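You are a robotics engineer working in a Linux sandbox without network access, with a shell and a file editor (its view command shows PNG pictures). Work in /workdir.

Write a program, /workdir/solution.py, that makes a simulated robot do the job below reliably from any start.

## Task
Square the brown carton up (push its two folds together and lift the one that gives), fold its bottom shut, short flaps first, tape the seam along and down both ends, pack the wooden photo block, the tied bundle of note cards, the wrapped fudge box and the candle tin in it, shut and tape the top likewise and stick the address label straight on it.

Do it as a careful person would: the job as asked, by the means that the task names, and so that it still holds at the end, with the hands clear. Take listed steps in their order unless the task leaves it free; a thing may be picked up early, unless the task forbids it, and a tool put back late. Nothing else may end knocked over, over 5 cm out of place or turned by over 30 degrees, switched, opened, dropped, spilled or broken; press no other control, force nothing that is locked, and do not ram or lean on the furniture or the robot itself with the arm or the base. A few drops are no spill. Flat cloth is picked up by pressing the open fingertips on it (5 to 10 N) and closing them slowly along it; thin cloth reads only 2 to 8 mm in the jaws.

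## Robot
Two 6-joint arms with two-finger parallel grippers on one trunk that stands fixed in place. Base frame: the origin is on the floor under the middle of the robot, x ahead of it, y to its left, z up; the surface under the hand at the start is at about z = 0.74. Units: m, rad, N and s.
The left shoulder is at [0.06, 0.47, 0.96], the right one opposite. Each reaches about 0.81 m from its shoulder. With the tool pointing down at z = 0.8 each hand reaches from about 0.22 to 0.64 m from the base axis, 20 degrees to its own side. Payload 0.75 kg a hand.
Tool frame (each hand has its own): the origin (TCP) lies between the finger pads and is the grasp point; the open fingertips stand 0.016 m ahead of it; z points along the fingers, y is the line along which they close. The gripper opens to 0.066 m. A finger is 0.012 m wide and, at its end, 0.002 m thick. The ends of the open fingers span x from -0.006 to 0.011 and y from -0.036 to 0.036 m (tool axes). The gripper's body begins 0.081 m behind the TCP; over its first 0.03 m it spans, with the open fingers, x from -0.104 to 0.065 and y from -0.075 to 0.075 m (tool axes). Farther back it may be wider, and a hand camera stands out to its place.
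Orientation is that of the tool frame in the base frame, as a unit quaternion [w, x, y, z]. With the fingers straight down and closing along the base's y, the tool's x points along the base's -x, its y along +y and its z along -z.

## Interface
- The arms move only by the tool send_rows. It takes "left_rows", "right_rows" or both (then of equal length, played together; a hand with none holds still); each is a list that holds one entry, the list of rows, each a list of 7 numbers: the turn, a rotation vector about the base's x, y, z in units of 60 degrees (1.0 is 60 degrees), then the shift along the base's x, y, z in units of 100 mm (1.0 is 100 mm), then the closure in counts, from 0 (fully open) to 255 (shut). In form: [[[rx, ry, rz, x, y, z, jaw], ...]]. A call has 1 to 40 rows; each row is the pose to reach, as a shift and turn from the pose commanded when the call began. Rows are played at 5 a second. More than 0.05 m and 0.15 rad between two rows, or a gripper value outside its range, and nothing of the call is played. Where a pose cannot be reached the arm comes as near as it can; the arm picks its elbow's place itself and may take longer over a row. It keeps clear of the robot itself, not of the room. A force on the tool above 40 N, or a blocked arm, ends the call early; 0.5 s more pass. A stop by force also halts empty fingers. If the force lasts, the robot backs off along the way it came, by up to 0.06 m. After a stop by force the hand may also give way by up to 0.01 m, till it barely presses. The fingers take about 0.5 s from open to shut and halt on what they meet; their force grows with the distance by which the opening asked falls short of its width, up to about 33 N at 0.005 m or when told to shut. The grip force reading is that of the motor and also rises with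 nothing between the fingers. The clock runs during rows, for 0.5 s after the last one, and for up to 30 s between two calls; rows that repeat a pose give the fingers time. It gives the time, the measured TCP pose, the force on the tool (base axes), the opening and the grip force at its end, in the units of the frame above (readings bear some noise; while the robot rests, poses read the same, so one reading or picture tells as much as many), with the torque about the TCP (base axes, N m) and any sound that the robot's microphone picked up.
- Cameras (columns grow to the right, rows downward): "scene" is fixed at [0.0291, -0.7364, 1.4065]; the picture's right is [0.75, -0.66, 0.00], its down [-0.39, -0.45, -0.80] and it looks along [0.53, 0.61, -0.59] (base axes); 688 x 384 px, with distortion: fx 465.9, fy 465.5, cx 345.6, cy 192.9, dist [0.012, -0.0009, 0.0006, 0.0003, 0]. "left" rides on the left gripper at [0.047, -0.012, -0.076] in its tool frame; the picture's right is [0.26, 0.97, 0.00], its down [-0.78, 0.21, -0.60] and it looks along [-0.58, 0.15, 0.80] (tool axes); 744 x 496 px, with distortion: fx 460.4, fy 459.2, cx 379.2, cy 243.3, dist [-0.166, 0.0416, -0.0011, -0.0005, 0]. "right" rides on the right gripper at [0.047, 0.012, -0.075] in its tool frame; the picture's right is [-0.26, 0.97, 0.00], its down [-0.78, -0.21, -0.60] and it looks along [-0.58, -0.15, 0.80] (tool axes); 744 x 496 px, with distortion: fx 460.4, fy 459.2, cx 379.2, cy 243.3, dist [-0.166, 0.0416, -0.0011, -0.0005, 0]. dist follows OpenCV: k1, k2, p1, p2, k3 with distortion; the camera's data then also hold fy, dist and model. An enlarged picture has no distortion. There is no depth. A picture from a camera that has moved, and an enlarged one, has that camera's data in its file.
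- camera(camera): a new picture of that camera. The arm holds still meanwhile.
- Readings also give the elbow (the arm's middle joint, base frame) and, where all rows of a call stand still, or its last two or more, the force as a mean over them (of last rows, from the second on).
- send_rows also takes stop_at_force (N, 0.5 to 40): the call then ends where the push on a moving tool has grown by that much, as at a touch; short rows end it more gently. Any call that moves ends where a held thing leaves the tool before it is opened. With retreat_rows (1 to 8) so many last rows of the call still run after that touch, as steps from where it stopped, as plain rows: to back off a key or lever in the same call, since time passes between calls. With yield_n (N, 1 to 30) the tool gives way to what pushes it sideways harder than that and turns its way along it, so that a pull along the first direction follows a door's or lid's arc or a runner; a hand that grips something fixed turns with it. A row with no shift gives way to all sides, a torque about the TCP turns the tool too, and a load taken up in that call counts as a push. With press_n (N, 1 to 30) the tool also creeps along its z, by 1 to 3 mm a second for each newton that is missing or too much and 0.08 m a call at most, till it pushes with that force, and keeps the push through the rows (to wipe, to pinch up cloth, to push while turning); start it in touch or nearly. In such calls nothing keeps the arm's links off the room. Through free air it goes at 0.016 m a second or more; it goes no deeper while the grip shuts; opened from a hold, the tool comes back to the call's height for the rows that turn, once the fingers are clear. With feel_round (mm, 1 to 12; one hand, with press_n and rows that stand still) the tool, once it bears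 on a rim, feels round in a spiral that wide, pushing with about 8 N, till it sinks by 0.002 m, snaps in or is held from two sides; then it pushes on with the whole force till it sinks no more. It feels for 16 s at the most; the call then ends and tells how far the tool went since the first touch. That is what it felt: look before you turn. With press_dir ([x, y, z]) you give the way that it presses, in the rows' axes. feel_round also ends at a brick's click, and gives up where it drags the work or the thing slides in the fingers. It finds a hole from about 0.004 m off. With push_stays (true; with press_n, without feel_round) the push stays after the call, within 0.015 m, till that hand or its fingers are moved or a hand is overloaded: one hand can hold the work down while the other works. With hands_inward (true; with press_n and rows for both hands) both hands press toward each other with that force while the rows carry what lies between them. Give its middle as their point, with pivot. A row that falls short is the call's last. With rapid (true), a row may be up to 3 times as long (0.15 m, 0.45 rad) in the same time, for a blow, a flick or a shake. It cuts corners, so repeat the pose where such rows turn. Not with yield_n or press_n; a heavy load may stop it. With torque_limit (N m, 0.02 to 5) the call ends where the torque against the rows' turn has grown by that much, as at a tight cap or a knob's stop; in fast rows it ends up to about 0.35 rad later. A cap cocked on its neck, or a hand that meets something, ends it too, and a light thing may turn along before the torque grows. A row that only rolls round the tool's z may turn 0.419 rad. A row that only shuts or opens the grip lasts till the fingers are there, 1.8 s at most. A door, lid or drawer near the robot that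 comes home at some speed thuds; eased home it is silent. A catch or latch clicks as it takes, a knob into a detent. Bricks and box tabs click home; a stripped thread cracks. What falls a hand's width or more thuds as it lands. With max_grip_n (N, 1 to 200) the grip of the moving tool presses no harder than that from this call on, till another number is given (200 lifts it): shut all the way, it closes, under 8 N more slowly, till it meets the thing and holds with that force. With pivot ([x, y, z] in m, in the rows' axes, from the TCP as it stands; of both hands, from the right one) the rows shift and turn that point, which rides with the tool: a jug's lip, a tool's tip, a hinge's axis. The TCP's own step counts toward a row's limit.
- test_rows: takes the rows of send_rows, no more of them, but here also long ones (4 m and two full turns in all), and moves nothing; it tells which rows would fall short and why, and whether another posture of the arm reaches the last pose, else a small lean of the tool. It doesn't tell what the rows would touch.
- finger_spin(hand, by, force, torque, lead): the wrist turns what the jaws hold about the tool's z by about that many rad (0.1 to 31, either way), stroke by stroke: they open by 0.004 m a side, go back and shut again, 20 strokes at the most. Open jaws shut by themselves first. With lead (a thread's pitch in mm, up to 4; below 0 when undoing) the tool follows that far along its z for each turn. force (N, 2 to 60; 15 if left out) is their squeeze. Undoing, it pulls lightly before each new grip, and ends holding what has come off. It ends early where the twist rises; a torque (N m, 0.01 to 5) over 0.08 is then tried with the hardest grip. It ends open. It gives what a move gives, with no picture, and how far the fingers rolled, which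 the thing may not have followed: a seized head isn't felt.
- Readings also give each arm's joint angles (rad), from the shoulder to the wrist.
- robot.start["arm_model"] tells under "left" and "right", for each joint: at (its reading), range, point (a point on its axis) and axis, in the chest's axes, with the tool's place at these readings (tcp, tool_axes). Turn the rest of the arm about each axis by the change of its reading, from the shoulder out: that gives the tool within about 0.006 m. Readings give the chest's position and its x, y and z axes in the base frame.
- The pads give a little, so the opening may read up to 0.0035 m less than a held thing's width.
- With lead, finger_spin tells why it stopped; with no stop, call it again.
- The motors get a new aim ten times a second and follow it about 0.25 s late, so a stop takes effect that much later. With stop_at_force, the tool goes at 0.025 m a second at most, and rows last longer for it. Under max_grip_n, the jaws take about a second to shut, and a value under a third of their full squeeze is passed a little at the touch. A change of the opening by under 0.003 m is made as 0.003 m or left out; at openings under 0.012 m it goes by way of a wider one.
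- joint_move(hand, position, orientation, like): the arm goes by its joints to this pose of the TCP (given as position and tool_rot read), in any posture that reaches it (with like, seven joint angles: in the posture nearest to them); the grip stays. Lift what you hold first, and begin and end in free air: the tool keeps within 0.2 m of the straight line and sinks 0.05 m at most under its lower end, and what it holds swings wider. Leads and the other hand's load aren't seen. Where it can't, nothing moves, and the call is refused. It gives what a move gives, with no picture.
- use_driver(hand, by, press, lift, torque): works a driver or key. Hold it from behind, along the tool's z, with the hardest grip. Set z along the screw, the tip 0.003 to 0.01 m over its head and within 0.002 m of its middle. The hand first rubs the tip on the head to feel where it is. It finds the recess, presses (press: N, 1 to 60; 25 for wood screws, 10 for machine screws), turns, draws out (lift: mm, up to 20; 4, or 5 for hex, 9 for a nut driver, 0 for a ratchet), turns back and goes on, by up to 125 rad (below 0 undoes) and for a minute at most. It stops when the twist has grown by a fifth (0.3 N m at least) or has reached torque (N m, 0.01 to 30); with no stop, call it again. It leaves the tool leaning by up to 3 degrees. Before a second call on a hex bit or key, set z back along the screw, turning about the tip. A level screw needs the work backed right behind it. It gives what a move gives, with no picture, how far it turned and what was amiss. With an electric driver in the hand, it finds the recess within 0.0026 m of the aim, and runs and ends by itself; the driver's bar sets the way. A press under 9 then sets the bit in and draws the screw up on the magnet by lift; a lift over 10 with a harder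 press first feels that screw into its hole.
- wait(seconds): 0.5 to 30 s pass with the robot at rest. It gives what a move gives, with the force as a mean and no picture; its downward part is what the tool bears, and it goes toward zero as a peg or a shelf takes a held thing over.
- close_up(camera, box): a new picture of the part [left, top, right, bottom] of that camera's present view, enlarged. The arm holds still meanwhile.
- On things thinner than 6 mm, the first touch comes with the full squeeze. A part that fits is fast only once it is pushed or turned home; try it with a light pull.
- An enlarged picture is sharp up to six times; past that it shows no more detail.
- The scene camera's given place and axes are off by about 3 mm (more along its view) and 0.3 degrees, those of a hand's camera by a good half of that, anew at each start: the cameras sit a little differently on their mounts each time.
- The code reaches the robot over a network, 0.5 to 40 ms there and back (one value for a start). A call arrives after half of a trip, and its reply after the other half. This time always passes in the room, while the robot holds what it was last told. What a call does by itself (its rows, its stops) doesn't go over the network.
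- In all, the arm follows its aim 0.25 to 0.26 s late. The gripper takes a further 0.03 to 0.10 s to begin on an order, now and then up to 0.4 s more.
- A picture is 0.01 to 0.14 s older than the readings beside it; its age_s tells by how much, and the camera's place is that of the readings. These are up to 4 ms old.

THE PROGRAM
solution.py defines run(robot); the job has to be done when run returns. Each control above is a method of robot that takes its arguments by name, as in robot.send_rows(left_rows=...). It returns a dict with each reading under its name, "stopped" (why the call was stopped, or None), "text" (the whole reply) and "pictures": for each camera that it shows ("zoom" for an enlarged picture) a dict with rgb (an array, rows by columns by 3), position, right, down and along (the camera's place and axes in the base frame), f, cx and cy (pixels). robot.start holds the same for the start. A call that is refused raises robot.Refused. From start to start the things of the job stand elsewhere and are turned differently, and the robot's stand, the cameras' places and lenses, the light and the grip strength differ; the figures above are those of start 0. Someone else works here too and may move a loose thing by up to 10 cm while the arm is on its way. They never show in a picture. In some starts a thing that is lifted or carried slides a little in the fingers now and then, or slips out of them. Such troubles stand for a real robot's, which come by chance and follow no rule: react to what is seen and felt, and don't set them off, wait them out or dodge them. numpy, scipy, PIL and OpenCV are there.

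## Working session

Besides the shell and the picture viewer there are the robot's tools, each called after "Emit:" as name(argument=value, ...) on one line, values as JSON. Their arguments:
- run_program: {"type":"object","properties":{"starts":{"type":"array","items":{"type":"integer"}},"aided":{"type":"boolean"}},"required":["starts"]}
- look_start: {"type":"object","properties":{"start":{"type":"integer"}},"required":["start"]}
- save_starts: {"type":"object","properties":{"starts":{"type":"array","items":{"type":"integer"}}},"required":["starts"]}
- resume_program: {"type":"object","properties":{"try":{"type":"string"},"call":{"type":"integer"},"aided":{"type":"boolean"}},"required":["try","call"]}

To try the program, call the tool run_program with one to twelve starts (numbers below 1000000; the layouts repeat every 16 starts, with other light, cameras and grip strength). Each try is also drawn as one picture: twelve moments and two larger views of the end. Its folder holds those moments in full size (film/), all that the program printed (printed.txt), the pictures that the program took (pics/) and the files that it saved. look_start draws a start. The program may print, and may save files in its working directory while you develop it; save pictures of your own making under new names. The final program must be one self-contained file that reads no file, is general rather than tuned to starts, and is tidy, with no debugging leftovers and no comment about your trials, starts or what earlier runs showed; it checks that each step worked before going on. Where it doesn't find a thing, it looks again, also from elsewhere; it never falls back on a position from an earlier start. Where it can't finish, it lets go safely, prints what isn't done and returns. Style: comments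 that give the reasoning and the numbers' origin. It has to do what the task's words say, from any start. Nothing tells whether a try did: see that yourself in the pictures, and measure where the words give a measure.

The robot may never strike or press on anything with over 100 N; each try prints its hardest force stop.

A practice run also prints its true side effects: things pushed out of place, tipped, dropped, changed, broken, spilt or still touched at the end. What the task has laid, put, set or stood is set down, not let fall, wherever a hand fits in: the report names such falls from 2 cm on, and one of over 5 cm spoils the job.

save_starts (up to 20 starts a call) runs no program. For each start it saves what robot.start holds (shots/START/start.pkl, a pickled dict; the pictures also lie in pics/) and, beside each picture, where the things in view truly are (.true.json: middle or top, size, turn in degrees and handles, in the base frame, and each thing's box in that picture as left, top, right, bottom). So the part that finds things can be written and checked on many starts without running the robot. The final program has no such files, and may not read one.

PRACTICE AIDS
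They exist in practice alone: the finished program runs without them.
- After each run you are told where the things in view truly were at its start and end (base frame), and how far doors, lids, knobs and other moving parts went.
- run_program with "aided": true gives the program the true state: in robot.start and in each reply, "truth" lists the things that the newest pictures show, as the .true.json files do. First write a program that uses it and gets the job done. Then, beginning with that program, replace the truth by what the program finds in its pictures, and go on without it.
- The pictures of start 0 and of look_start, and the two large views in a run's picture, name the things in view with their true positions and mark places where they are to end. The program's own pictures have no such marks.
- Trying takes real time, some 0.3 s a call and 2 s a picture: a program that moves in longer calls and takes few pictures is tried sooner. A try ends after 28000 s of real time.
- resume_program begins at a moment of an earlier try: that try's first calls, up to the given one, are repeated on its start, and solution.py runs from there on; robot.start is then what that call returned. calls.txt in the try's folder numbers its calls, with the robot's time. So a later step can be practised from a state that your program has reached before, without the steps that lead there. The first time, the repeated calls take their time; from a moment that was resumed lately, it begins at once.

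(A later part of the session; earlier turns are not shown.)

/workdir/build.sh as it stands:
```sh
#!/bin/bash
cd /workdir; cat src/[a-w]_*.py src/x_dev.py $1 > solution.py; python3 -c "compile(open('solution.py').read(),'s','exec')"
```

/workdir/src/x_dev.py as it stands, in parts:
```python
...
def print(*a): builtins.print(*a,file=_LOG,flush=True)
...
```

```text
truly, parts that move: brown carton left bottom flap turns from 90 (shut) to 0 (open) degrees: 0 at the start, 0 to 0 on the way, 0 at the end; brown carton front bottom flap turns from 90 (shut) to 0 (open) degrees: 0 at the start, 0 to 0 on the way, 0 at the end; brown carton left wall turns from 90 (shut) to 0 (open) degrees: 2 at the start, 2 to 2 on the way, 2 at the end; brown carton back bottom flap turns from 90 (shut) to 0 (open) degrees: 0 at the start, 0 to 0 on the way, 0 at the end; brown carton back wall turns from 90 (shut) to 0 (open) degrees: 178 at the start, 178 to 178 on the way, 178 at the end; brown carton left top flap turns from 90 (shut) to 0 (open) degrees: 0 at the start, 0 to 0 on the way, 0 at the end; brown carton front top flap turns from 90 (shut) to 0 (open) degrees: 0 at the start, 0 to 0 on the way, 0 at the end; brown carton back top flap turns from 90 (shut) to 0 (open) degrees: 0 at the start, 0 to 0 on the way, 0 at the end

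start 39: the program ran to its end; ended at 79 s after 36 calls; force stops 0; side effects: none; picture: runs/081_start39/film.png
truly, at the start (base frame, m): wooden photo block middle [0.324, 0.089, 0.752], turned -87.0 degrees; brown carton inside top [0.345, -0.073, 0.813], turned -82.0 degrees; tied bundle of note cards middle [0.449, 0.167, 0.75], turned -148.0 degrees; wrapped fudge box middle [0.354, 0.162, 0.757], turned -88.0 degrees; candle tin middle [0.413, 0.276, 0.757], turned 54.0 degrees; address label middle [0.611, 0.119, 0.815], turned -84.0 degrees; brown carton back wall middle [0.407, -0.205, 0.751], turned to 178.0 degrees (shut 90.0, open 0.0); brown carton back bottom flap middle [0.324, -0.217, 0.751], turned to 0.0 degrees (shut 90.0, open 0.0); brown carton right wall middle [0.411, -0.235, 0.744], turned to 2.0 degrees (shut 90.0, open 0.0); brown carton back top flap middle [0.49, -0.193, 0.751], turned to 0.0 degrees (shut 90.0, open 0.0); brown carton left wall middle [0.382, -0.037, 0.748], turned to 2.0 degrees (shut 90.0, open 0.0); brown carton right bottom flap middle [0.332, -0.246, 0.744], turned to -0.0 degrees (shut 90.0, open 0.0); brown carton front bottom flap middle [0.303, -0.079, 0.742], turned to 0.0 degrees (shut 90.0, open 0.0); brown carton right top flap middle [0.49, -0.223, 0.744], turned to -0.0 degrees (shut 90.0, open 0.0); brown carton left bottom flap middle [0.303, -0.048, 0.748], turned to 0.0 degrees (shut 90.0, open 0.0); brown carton front top flap middle [0.469, -0.054, 0.742], turned to 0.0 degrees (shut 90.0, open 0.0)
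truly, at the end (base frame, m): tied bundle of note cards middle [0.449, 0.167, 0.75], turned -148.0 degrees; wrapped fudge box middle [0.354, 0.162, 0.757], turned -88.0 degrees; candle tin middle [0.413, 0.276, 0.757], turned 54.0 degrees; address label middle [0.611, 0.119, 0.815], turned -84.0 degrees; red tape gun middle [0.453, -0.47, 0.769], turned 1.0 degrees; cardboard base middle [0.429, -0.746, 0.745], turned 86.0 degrees
truly, parts that move: brown carton back wall turns from 90 (shut) to 0 (open) degrees: 178 at the start, 178 to 178 on the way, 178 at the end; brown carton back bottom flap turns from 90 (shut) to 0 (open) degrees: 0 at the start, 0 to 0 on the way, 0 at the end; brown carton right wall turns from 90 (shut) to 0 (open) degrees: 2 at the start, 2 to 2 on the way, 2 at the end; brown carton back top flap turns from 90 (shut) to 0 (open) degrees: 0 at the start, 0 to 0 on the way, 0 at the end; brown carton left wall turns from 90 (shut) to 0 (open) degrees: 2 at the start, 2 to 2 on the way, 2 at the end; brown carton right bottom flap turns from 90 (shut) to 0 (open) degrees: -0 at the start, -0 to -0 on the way, -0 at the end; brown carton front bottom flap turns from 90 (shut) to 0 (open) degrees: 0 at the start, 0 to 0 on the way, 0 at the end; brown carton right top flap turns from 90 (shut) to 0 (open) degrees: -0 at the start, -0 to -0 on the way, -0 at the end

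start 40: the program ran to its end; ended at 80 s after 36 calls; force stops 0; side effects: none; picture: runs/081_start40/film.png
truly, at the start (base frame, m): brown carton middle [0.483, -0.134, 0.742], turned -104.0 degrees; wooden photo block middle [0.383, 0.124, 0.752], turned -81.0 degrees; brown carton inside top [0.442, -0.123, 0.813], turned -104.0 degrees; tied bundle of note cards middle [0.551, 0.058, 0.75], turned 112.0 degrees; wrapped fudge box middle [0.33, -0.027, 0.757], turned -20.0 degrees; candle tin middle [0.491, 0.154, 0.757], turned -80.0 degrees; address label middle [0.604, 0.18, 0.815], turned -96.0 degrees; brown carton back bottom flap middle [0.367, -0.248, 0.751], turned to 0.0 degrees (shut 90.0, open 0.0); brown carton front bottom flap middle [0.402, -0.113, 0.742], turned to 0.0 degrees (shut 90.0, open 0.0); brown carton left bottom flap middle [0.413, -0.085, 0.748], turned to 0.0 degrees (shut 90.0, open 0.0); brown carton right bottom flap middle [0.363, -0.279, 0.744], turned to -0.0 degrees (shut 90.0, open 0.0); brown carton back wall middle [0.448, -0.269, 0.751], turned to 178.0 degrees (shut 90.0, open 0.0); brown carton left wall middle [0.491, -0.105, 0.748], turned to 2.0 degrees (shut 90.0, open 0.0); brown carton right wall middle [0.441, -0.299, 0.744], turned to 2.0 degrees (shut 90.0, open 0.0); brown carton back top flap middle [0.529, -0.29, 0.751], turned to 0.0 degrees (shut 90.0, open 0.0); brown carton front top flap middle [0.564, -0.155, 0.742], turned to 0.0 degrees (shut 90.0, open 0.0)
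truly, at the end (base frame, m): brown carton middle [0.483, -0.134, 0.742], turned -104.0 degrees; wooden photo block middle [0.383, 0.124, 0.752], turned -81.0 degrees; brown carton inside top [0.442, -0.123, 0.813], turned -104.0 degrees; tied bundle of note cards middle [0.551, 0.058, 0.75], turned 112.0 degrees; wrapped fudge box middle [0.33, -0.027, 0.757], turned -20.0 degrees; candle tin middle [0.491, 0.154, 0.757], turned -80.0 degrees; address label middle [0.604, 0.18, 0.815], turned -96.0 degrees; red tape gun middle [0.536, -0.55, 0.769], turned 12.0 degrees; cardboard base middle [0.443, -0.804, 0.745], turned 88.0 degrees
truly, parts that move: brown carton back bottom flap turns from 90 (shut) to 0 (open) degrees: 0 at the start, 0 to 0 on the way, 0 at the end; brown carton front bottom flap turns from 90 (shut) to 0 (open) degrees: 0 at the start, 0 to 0 on the way, 0 at the end; brown carton left bottom flap turns from 90 (shut) to 0 (open) degrees: 0 at the start, 0 to 0 on the way, 0 at the end; brown carton right bottom flap turns from 90 (shut) to 0 (open) degrees: -0 at the start, -0 to -0 on the way, -0 at the end; brown carton back wall turns from 90 (shut) to 0 (open) degrees: 178 at the start, 178 to 178 on the way, 178 at the end; brown carton left wall turns from 90 (shut) to 0 (open) degrees: 2 at the start, 2 to 2 on the way, 2 at the end; brown carton right wall turns from 90 (shut) to 0 (open) degrees: 2 at the start, 2 to 2 on the way, 2 at the end; brown carton back top flap turns from 90 (shut) to 0 (open) degrees: 0 at the start, 0 to 0 on the way, 0 at the end

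start 41: the program ran to its end; ended at 80 s after 36 calls; force stops 0; side effects: none; picture: runs/081_start41/film.png
truly, at the start (base frame, m): brown carton middle [0.45, -0.099, 0.742], turned -90.0 degrees; wooden photo block middle [0.352, 0.093, 0.752], turned -87.0 degrees; brown carton inside top [0.408, -0.099, 0.813], turned -90.0 degrees; tied bundle of note cards middle [0.443, 0.129, 0.75], turned 171.0 degrees; wrapped fudge box middle [0.34, 0.181, 0.757], turned 23.0 degrees; candle tin middle [0.315, 0.275, 0.757], turned 67.0 degrees; address label middle [0.598, 0.122, 0.815], turned -73.0 degrees; label feeder middle [0.623, 0.129, 0.777], turned -73.0 degrees; brown carton left bottom flap middle [0.37, -0.069, 0.748], turned to 0.0 degrees (shut 90.0, open 0.0); brown carton front bottom flap middle [0.366, -0.099, 0.742], turned to 0.0 degrees (shut 90.0, open 0.0); brown carton left wall middle [0.45, -0.068, 0.748], turned to 2.0 degrees (shut 90.0, open 0.0); brown carton left top flap middle [0.53, -0.068, 0.748], turned to 0.0 degrees (shut 90.0, open 0.0); brown carton back bottom flap middle [0.367, -0.239, 0.751], turned to 0.0 degrees (shut 90.0, open 0.0); brown carton front top flap middle [0.534, -0.098, 0.742], turned to 0.0 degrees (shut 90.0, open 0.0); brown carton right bottom flap middle [0.371, -0.269, 0.744], turned to -0.0 degrees (shut 90.0, open 0.0); brown carton back wall middle [0.451, -0.238, 0.751], turned to 178.0 degrees (shut 90.0, open 0.0)
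truly, at the end (base frame, m): brown carton middle [0.45, -0.099, 0.742], turned -90.0 degrees; wooden photo block middle [0.352, 0.093, 0.752], turned -87.0 degrees; brown carton inside top [0.408, -0.099, 0.813], turned -90.0 degrees; tied bundle of note cards middle [0.443, 0.129, 0.75], turned 171.0 degrees; wrapped fudge box middle [0.34, 0.181, 0.757], turned 23.0 degrees; candle tin middle [0.315, 0.275, 0.757], turned 67.0 degrees; address label middle [0.598, 0.122, 0.815], turned -73.0 degrees; red tape gun middle [0.439, -0.436, 0.769], turned 17.0 degrees; cardboard base middle [0.509, -0.775, 0.745], turned 112.0 degrees
truly, parts that move: brown carton left bottom flap turns from 90 (shut) to 0 (open) degrees: 0 at the start, 0 to 0 on the way, 0 at the end; brown carton front bottom flap turns from 90 (shut) to 0 (open) degrees: 0 at the start, 0 to 0 on the way, 0 at the end; brown carton left wall turns from 90 (shut) to 0 (open) degrees: 2 at the start, 2 to 2 on the way, 2 at the end; brown carton left top flap turns from 90 (shut) to 0 (open) degrees: 0 at the start, 0 to 0 on the way, 0 at the end; brown carton back bottom flap turns from 90 (shut) to 0 (open) degrees: 0 at the start, 0 to 0 on the way, 0 at the end; brown carton front top flap turns from 90 (shut) to 0 (open) degrees: 0 at the start, 0 to 0 on the way, 0 at the end; brown carton right bottom flap turns from 90 (shut) to 0 (open) degrees: -0 at the start, -0 to -0 on the way, -0 at the end; brown carton back wall turns from 90 (shut) to 0 (open) degrees: 178 at the start, 178 to 178 on the way, 178 at the end

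start 42: the program ran to its end; ended at 80 s after 36 calls; force stops 0; side effects: none; picture: runs/081_start42/film.png
truly, at the start (base frame, m): brown carton middle [0.454, -0.178, 0.742], turned -71.0 degrees; wooden photo block middle [0.366, 0.084, 0.752], turned -50.0 degrees; brown carton inside top [0.414, -0.192, 0.813], turned -71.0 degrees; tied bundle of note cards middle [0.479, 0.008, 0.75], turned 180.0 degrees; wrapped fudge box middle [0.521, 0.183, 0.757], turned -101.0 degrees; candle tin middle [0.409, 0.186, 0.757], turned -26.0 degrees; address label middle [0.589, 0.02, 0.815], turned -68.0 degrees; brown carton back bottom flap middle [0.419, -0.338, 0.751], turned to 0.0 degrees (shut 90.0, open 0.0); brown carton front bottom flap middle [0.375, -0.205, 0.742], turned to 0.0 degrees (shut 90.0, open 0.0); brown carton left bottom flap middle [0.369, -0.175, 0.748], turned to 0.0 degrees (shut 90.0, open 0.0); brown carton back wall middle [0.499, -0.311, 0.751], turned to 178.0 degrees (shut 90.0, open 0.0); brown carton right bottom flap middle [0.433, -0.365, 0.744], turned to -0.0 degrees (shut 90.0, open 0.0); brown carton left wall middle [0.445, -0.15, 0.748], turned to 2.0 degrees (shut 90.0, open 0.0); brown carton right wall middle [0.509, -0.34, 0.744], turned to 2.0 degrees (shut 90.0, open 0.0); brown carton back top flap middle [0.578, -0.284, 0.751], turned to 0.0 degrees (shut 90.0, open 0.0); brown carton front top flap middle [0.534, -0.152, 0.742], turned to 0.0 degrees (shut 90.0, open 0.0)
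truly, at the end (base frame, m): brown carton middle [0.454, -0.178, 0.742], turned -71.0 degrees; wooden photo block middle [0.366, 0.084, 0.752], turned -50.0 degrees; brown carton inside top [0.414, -0.192, 0.813], turned -71.0 degrees; tied bundle of note cards middle [0.479, 0.008, 0.75], turned 180.0 degrees; candle tin middle [0.409, 0.186, 0.757], turned -26.0 degrees; address label middle [0.589, 0.02, 0.815], turned -68.0 degrees; red tape gun middle [0.487, -0.576, 0.769], turned 9.0 degrees; brown carton right bottom flap middle [0.433, -0.365, 0.744], turned to -0.0 degrees (shut 90.0, open 0.0); brown carton back bottom flap middle [0.419, -0.338, 0.751], turned to 0.0 degrees (shut 90.0, open 0.0)
truly, parts that move: brown carton back bottom flap turns from 90 (shut) to 0 (open) degrees: 0 at the start, 0 to 0 on the way, 0 at the end; brown carton front bottom flap turns from 90 (shut) to 0 (open) degrees: 0 at the start, 0 to 0 on the way, 0 at the end; brown carton left bottom flap turns from 90 (shut) to 0 (open) degrees: 0 at the start, 0 to 0 on the way, 0 at the end; brown carton back wall turns from 90 (shut) to 0 (open) degrees: 178 at the start, 178 to 178 on the way, 178 at the end; brown carton right bottom flap turns from 90 (shut) to 0 (open) degrees: -0 at the start, -0 to -0 on the way, -0 at the end; brown carton left wall turns from 90 (shut) to 0 (open) degrees: 2 at the start, 2 to 2 on the way, 2 at the end; brown carton right wall turns from 90 (shut) to 0 (open) degrees: 2 at the start, 2 to 2 on the way, 2 at the end; brown carton back top flap turns from 90 (shut) to 0 (open) degrees: 0 at the start, 0 to 0 on the way, 0 at the end

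start 44: the program ran to its end; ended at 79 s after 36 calls; force stops 0; side effects: none; picture: runs/081_start44/film.png
truly, at the start (base frame, m): brown carton middle [0.434, -0.226, 0.742], turned -107.0 degrees; wooden photo block middle [0.323, 0.01, 0.752], turned -93.0 degrees; brown carton inside top [0.394, -0.214, 0.813], turned -107.0 degrees; tied bundle of note cards middle [0.292, -0.101, 0.75], turned 173.0 degrees; wrapped fudge box middle [0.458, -0.004, 0.757], turned -145.0 degrees; candle tin middle [0.374, 0.105, 0.757], turned -63.0 degrees; address label middle [0.592, 0.036, 0.815], turned -67.0 degrees; brown carton back wall middle [0.394, -0.36, 0.751], turned to 178.0 degrees (shut 90.0, open 0.0); brown carton right wall middle [0.385, -0.389, 0.744], turned to 2.0 degrees (shut 90.0, open 0.0); brown carton back bottom flap middle [0.314, -0.336, 0.751], turned to 0.0 degrees (shut 90.0, open 0.0); brown carton right bottom flap middle [0.309, -0.366, 0.744], turned to -0.0 degrees (shut 90.0, open 0.0); brown carton back top flap middle [0.474, -0.384, 0.751], turned to 0.0 degrees (shut 90.0, open 0.0); brown carton right top flap middle [0.462, -0.411, 0.744], turned to -0.0 degrees (shut 90.0, open 0.0); brown carton front bottom flap middle [0.354, -0.202, 0.742], turned to 0.0 degrees (shut 90.0, open 0.0); brown carton left wall middle [0.443, -0.197, 0.748], turned to 2.0 degrees (shut 90.0, open 0.0); brown carton front top flap middle [0.514, -0.25, 0.742], turned to 0.0 degrees (shut 90.0, open 0.0)
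truly, at the end (base frame, m): brown carton middle [0.434, -0.226, 0.742], turned -107.0 degrees; wrapped fudge box middle [0.458, -0.004, 0.757], turned -145.0 degrees; candle tin middle [0.374, 0.105, 0.757], turned -63.0 degrees; address label middle [0.592, 0.036, 0.815], turned -67.0 degrees; brown carton right bottom flap middle [0.309, -0.366, 0.744], turned to -0.0 degrees (shut 90.0, open 0.0); red tape gun middle [0.495, -0.603, 0.769], turned 5.0 degrees; brown carton right wall middle [0.385, -0.389, 0.744], turned to 2.0 degrees (shut 90.0, open 0.0); brown carton back bottom flap middle [0.314, -0.336, 0.751], turned to 0.0 degrees (shut 90.0, open 0.0); brown carton back wall middle [0.394, -0.36, 0.751], turned to 178.0 degrees (shut 90.0, open 0.0); brown carton right top flap middle [0.462, -0.411, 0.744], turned to -0.0 degrees (shut 90.0, open 0.0); brown carton back top flap middle [0.474, -0.384, 0.751], turned to 0.0 degrees (shut 90.0, open 0.0)
truly, parts that move: brown carton back wall turns from 90 (shut) to 0 (open) degrees: 178 at the start, 178 to 178 on the way, 178 at the end; brown carton right wall turns from 90 (shut) to 0 (open) degrees: 2 at the start, 2 to 2 on the way, 2 at the end; brown carton back bottom flap turns from 90 (shut) to 0 (open) degrees: 0 at the start, 0 to 0 on the way, 0 at the end; brown carton right bottom flap turns from 90 (shut) to 0 (open) degrees: -0 at the start, -0 to -0 on the way, -0 at the end; brown carton back top flap turns from 90 (shut) to 0 (open) degrees: 0 at the start, 0 to 0 on the way, 0 at the end; brown carton right top flap turns from 90 (shut) to 0 (open) degrees: -0 at the start, -0 to -0 on the way, -0 at the end; brown carton front bottom flap turns from 90 (shut) to 0 (open)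 degrees: 0 at the start, 0 to 0 on the way, 0 at the end; brown carton left wall turns from 90 (shut) to 0 (open) degrees: 2 at the start, 2 to 2 on the way, 2 at the end
```

```bash
cd /workdir; tail -qn 2 runs/081_start3[2-5]/out.txt | cut -c1-400; grep -n "ix_\|def plan_spots" src/*.py | head
```

```text
[36] FAILED TypeError("unsupported operand type(s) for ** or pow(): 'list' and 'int'") ['survey:1431', 'calibrate:786', 'bundle_adjust:742']
[36] FAILED TypeError("unsupported operand type(s) for ** or pow(): 'list' and 'int'") ['survey:1431', 'calibrate:786', 'bundle_adjust:742']
[36] FAILED TypeError("unsupported operand type(s) for ** or pow(): 'list' and 'int'") ['survey:1431', 'calibrate:786', 'bundle_adjust:742']
[36] FAILED TypeError("unsupported operand type(s) for ** or pow(): 'list' and 'int'") ['survey:1431', 'calibrate:786', 'bundle_adjust:742']
src/w_main.py:15:def plan_spots(bench):
```

```bash
cd /workdir; cat src/a_base.py; cat src/e_calib.py | sed -n 95,188p; grep -hoE "^[A-Za-z_, ]+ =|^def [a-z_0-9]+|^class [A-Za-z]+" src/[a-w]_*.py | sed 's/^def //; s/^class //; s/ =//' | tr ',' '\n' | tr -d ' ' | sort | uniq -d
```

```text
import collections
import contextlib
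import functools
import itertools
import math

import numpy as np
import cv2
from scipy.linalg import block_diag
from scipy.sparse.csgraph import shortest_path
from scipy.spatial import cKDTree
from scipy.spatial.transform import Rotation

X, Y, Z = np.eye(3)
DEG = math.pi / 180
SIDES = ("left", "right")
TABLE = 0.74
OPEN, SHUT = 0.066, 0.0  # openings of the jaws


class Failed(Exception):
    """A step did not work out."""


class Moved(Failed):
    """A thing isn't where it was, so the step has to be planned anew."""


class NoRoom(Failed):
    """No plan was found, so trying again is of no use."""


def vec(*a):
    return np.array(a, float)


def unit(v):
    v = np.asarray(v, float)
    return v / (np.linalg.norm(v) + 1e-12)


def rot(axis, angle=None):
    """Rotation matrix from an axis and angle, or from a rotation vector."""
    v = np.asarray(axis, float) if angle is None else unit(axis) * angle
    return cv2.Rodrigues(v.reshape(3, 1).copy())[0]


def rot_x(a):
    c, s = math.cos(a), math.sin(a)
    return np.array([[1, 0, 0], [0, c, -s], [0, s, c]])


def rot_y(a):
    c, s = math.cos(a), math.sin(a)
    return np.array([[c, 0, s], [0, 1, 0], [-s, 0, c]])


def rot_z(a):
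    c, s = math.cos(a), math.sin(a)
    return np.array([[c, -s, 0], [s, c, 0], [0, 0, 1]])


def rotvec(R):
    return Rotation.from_matrix(R).as_rotvec()


def pose(p=(0, 0, 0), R=None):
    T = np.eye(4)
    T[:3, 3] = p
    if R is not None:
        T[:3, :3] = R
    return T


def inv(T):
    return pose(-T[:3, :3].T @ T[:3, 3], T[:3, :3].T)


def apply(T, p):
    return np.asarray(p, float) @ T[:3, :3].T + T[:3, 3]


def shifted(T, d):
    return pose(T[:3, 3] + d, T[:3, :3])


def turned(T, axis, angle, about):
    """The pose T after a turn about a line through the point `about`."""
    R = rot(axis, angle)
    return pose(about + R @ (T[:3, 3] - about), R @ T[:3, :3])


def aim(z, y):
    """Tool axes with the fingers along z, closing as nearly along y as that allows."""
    z = unit(z)
    x = unit(cross(y, z))
    return np.column_stack([x, cross(z, x), z])


def blend(A, B, s):
    R = rot(rotvec(B[:3, :3] @ A[:3, :3].T) * s) @ A[:3, :3]
    return pose(A[:3, 3] + s * (B[:3, 3] - A[:3, 3]), R)


def gap(A, B):
    """Distance and angle between two poses."""
    return np.linalg.norm(B[:3, 3] - A[:3, 3]), np.linalg.norm(rotvec(B[:3, :3] @ A[:3, :3].T))


def line(A, B, step=0.025, turn=0.1):
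    """Poses from A (left out) to B in even steps."""
    d, a = gap(A, B)
    n = max(1, math.ceil(d / step), math.ceil(a / turn))
    return [blend(A, B, (i + 1) / n) for i in range(n)]


def wrap(a, period=2 * math.pi):
    return (a + period / 2) % period - period / 2


def cross(a, b):
    return vec(a[1] * b[2] - a[2] * b[1], a[2] * b[0] - a[0] * b[2], a[0] * b[1] - a[1] * b[0])


def heading(a):
    return vec(math.cos(a), math.sin(a), 0)
            else:
                own = x[12 * rig.arms.index(view.arm):][:12]
                poses.append(view.arm.chain.fk(view.q_read + own[:6]) @ view.arm.mount @ pose(own[6:9], rot(own[9:])))
        return np.array(poses)

    x = np.zeros(30)
    T = predicted(x)
    # First guess for the points: nearest to all their rays, drawn a little toward the back of the table.
    d = np.einsum("nij,nj->ni", T[cam, :3, :3], np.c_[ray, np.ones(len(ray))])
    across = np.eye(3) - d[:, :, None] * d[:, None, :] / (d * d).sum(1)[:, None, None]
    A, b = np.tile(1e-3 * np.eye(3), (m, 1, 1)), np.tile(1e-3 * vec(0.65, -0.2, 0.85), (m, 1))
    np.add.at(A, point, across)
    np.add.at(b, point, np.einsum("nij,nj->ni", across, T[cam, :3, 3]))
    P = np.linalg.solve(A, b[..., None])[..., 0]
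    focal = np.minimum([view.K[0, 0] for view in views], 1200)[cam]
    # Each picture may stray from the model by the noise of its readings.
    stray = np.ravel([[5e-4] * 3 + [15e-4] * 3 if view.arm else [1e-4] * 6 for view in views])
    for scale in [40, 30, 20, 14, 10, 7, 5, 3, 2, 1.5] + [1.0] * 10:
        R, w = T[cam, :3, :3], P[point] - T[cam, :3, 3]
        c = np.einsum("nji,nj->ni", R, w)
        depth = np.maximum(c[:, 2:], 0.05)
        miss = (c[:, :2] / depth - ray) * focal[:, None]
        size = np.linalg.norm(miss, axis=1)
        weight = (1 / (1 + (size / scale) ** 2) / max(0.6, scale / 2) ** 2)[:, None, None]
        D = np.concatenate([np.tile(np.eye(2), (len(c), 1, 1)), -(c[:, :2] / depth)[..., None]], 2)
        Jp = (D * (focal[:, None] / depth)[..., None]) @ R.transpose(0, 2, 1)
        Jc = np.concatenate([-Jp, Jp @ skew(w)], 2)
        Wc, Wp = weight * Jc.transpose(0, 2, 1), weight * Jp.transpose(0, 2, 1)
        U, V, W = np.zeros((n, 6, 6)), np.tile(400 * np.eye(3), (m, 1, 1)), np.zeros((n, 6, m, 3))
        gc, gp = np.zeros((n, 6)), np.zeros((m, 3))
        np.add.at(U, cam, Wc @ Jc)
        np.add.at(V, point, Wp @ Jp)
        np.add.at(gc, cam, (Wc @ miss[..., None])[..., 0])
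        np.add.at(gp, point, (Wp @ miss[..., None])[..., 0])
        W[cam, :, point] = Wc @ Jp
        V = np.linalg.inv(V)
        WV, W = np.einsum("cinj,njk->cink", W, V, optimize=True).reshape(6 * n, -1), W.reshape(6 * n, -1)

        def strays(x):
            return np.ravel([difference(a, b) for a, b in zip(T, predicted(x))]) / stray

        e = strays(x)
        J = np.c_[np.diag(1 / stray), np.transpose([(strays(x + 1e-5 * u) - e) / 1e-5 for u in np.eye(30)])]
        H = block_diag(block_diag(*U) - WV @ W.T, np.diag(SPREAD ** -2)) + J.T @ J
        step = -np.linalg.solve(H, np.r_[gc.ravel() - WV @ gp.ravel(), x / SPREAD ** 2] + J.T @ e)
        P -= np.einsum("nij,nj->ni", V, gp + (W.T @ step[:6 * n]).reshape(m, 3))
        T = np.array([nudged(a, s) for a, s in zip(T, step[:6 * n].reshape(n, 6))])
        x += step[6 * n:]
    if (size < 1.5).sum() < 400:
        raise Failed("the pictures don't agree on a calibration")
    return x, T


DOWN = aim(-Z, Y)
PARK = {"left": pose((0.27, 0.38, 1.06), DOWN), "right": pose((0.27, -0.58, 1.06), DOWN)}

# Camera places (x, y, z, roll in degrees) for looking at the back of the table, where the leaflet gives features.
# They turn every joint both ways, which tells the offsets apart, and keep the hand above z = 0.92 and before
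# x = 0.55, clear of all that stands on the table.
CALIBRATION_EYES = {
    "left": [(0.35, 0.3, 1.0, 120), (0.4, 0.3, 1.2, 60), (0.4, 0.2, 1.2, -60), (0.4, -0.1, 1.1, 0),
             (0.25, 0, 1.0, -120), (0.25, 0.3, 1.0, -120), (0.35, -0.1, 1.0, 120)],
    "right": [(0.35, 0, 1.1, 0), (0.3, -0.2, 1.2, 0), (0.25, -0.1, 1.1, -60), (0.25, -0.4, 1.0, 120),
              (0.4, -0.1, 1.2, -120), (0.3, -0.6, 1.1, 60), (0.35, -0.5, 1.0, -120)]}


def tour(rig, eyes, target):
    """Pictures from high places, one arm after the other. target(eye) is where the camera looks."""
    views = []
    for arm in rig.arms:
        for *eye, roll in eyes[arm.side]:
            rig.swing(arm, eye_pose(arm, vec(*eye), target(eye), roll * DEG))
            views.append(rig.look(arm))
        rig.swing(arm, PARK[arm.side])
    return views


def calibrate(rig):
    """The readings are off by a constant angle at each joint. Returns the hands' pictures, with their true poses."""
    rig.regain()
    rig.swing(rig.right, PARK["right"])
    views = tour(rig, CALIBRATION_EYES, lambda eye: vec(0.6, -0.2, 0.8))
    scene = rig.look(None)
    views.append(scene)
    for y in (-0.33, -0.13):
        middle = np.clip(scene.project(vec(0.7, y, 0.86)), (115, 64), (scene.w - 115, scene.h - 64))
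        views.append(rig.zoom(None, np.r_[middle - (115, 64), middle + (115, 64)]))
    x, poses = bundle_adjust(rig, views)
    for arm, own in zip(rig.arms, x[:24].reshape(2, 12)):
        arm.offset, arm.mount = own[:6], arm.mount @ pose(own[6:9], rot(own[9:]))
        arm.goal, arm.q_goal = arm.pose, arm.q
    for view, T in zip(views, poses):
        view.T = T
    return [view for view in views if view.arm]
A
B
F
G
H
J
M
R
SPREAD
T
V
W
_
a
along
arm
aside
axes
b
back
best
box
c
costs
count
d
dabs
depth
details
e
elbow
ends
eye
fetch
first
fixtures
flat
free
g
half
hands
hidden
high
holds
i
j
joints
last
lay
left
like
loose
low
mask
merit
middle
miss
missing
n
name
near
normal
off
offsets
options
out
own
p
pairs
part
parts
pictures
place
places
points
poses
q
reply
right
rim
roll
rows
s
score
seen
side
sigma
size
skew
slope
solids
spots
spread
stances
state
stations
step
strength
taped
thick
top
turn
u
uv
v
value
vias
views
w
way
wrist
x
y
yaw
yaws
z
```

```bash
cd /workdir; cat > dup.py <<'E'
import ast,sys,collections,builtins,glob
src=''.join(open(f).read() for f in sorted(glob.glob('/workdir/src/[a-w]_*.py')))
t=ast.parse(src); c=collections.Counter()
for n in t.body:
    if isinstance(n,(ast.FunctionDef,ast.ClassDef)): c[n.name]+=1
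    elif isinstance(n,ast.Assign):
        for x in n.targets:
            for y in ast.walk(x):
                if isinstance(y,ast.Name): c[y.id]+=1
    elif isinstance(n,(ast.Import,ast.ImportFrom)):
        for a in n.names: c[(a.asname or a.name).split('.')[0]]+=1
d=[k for k,v in c.items() if v>1]
if d: print('DUPLICATE',d)
used=collections.Counter(n.id for n in ast.walk(t) if isinstance(n,ast.Name) and isinstance(n.ctx,ast.Load))
un=[k for k in c if not used[k] and k!='run']
if un: print('unused',un)
# undefined globals
import symtable
def walk(s):
    for y in s.get_symbols():
        if y.is_global() and y.is_referenced() and y.get_name() not in c and not hasattr(builtins,y.get_name()): print('UNDEFINED',y.get_name(),'in',s.get_name())
    for ch in s.get_children(): walk(ch)
walk(symtable.symtable(src,'s','exec'))
attrs=collections.Counter(n.attr for n in ast.walk(t) if isinstance(n,ast.Attribute))
for n in t.body:
    if isinstance(n,ast.ClassDef):
        for m in n.body:
            if isinstance(m,ast.FunctionDef) and not m.name.startswith('__') and not attrs[m.name]: print('unused method',n.name,m.name)
E
python dup.py; echo "python3 dup.py" >> build.sh; grep -n "SPREAD" src/*.py
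```

```text
DUPLICATE ['SPREAD']
unused ['turned']
UNDEFINED part in top
UNDEFINED z in top
UNDEFINED slant in top
UNDEFINED self in top
unused method View on_level
src/e_calib.py:79:ARM_SPREAD = np.r_[0.007, 0.007, 0.007, 0.04, 0.02, 0.07, [0.0015] * 3, [0.003] * 3]
src/e_calib.py:80:SPREAD = np.r_[ARM_SPREAD, ARM_SPREAD, [0.003] * 3, [0.005] * 3]
src/e_calib.py:138:        H = block_diag(block_diag(*U) - WV @ W.T, np.diag(SPREAD ** -2)) + J.T @ J
src/e_calib.py:139:        step = -np.linalg.solve(H, np.r_[gc.ravel() - WV @ gp.ravel(), x / SPREAD ** 2] + J.T @ e)
src/j_carton.py:170:SPREAD = [(0, -5), (-13, -7), (-26, -7), (-39, -7), (-52, -7), (-65, -7), (-78, -7), (-90, -6), (-98, -6), (-105, -5)]
src/j_carton.py:252:    turn_flaps(bench, in_long_flap, -Y, box.flaps[2:].max() / DEG + 12, SPREAD, -30)
```

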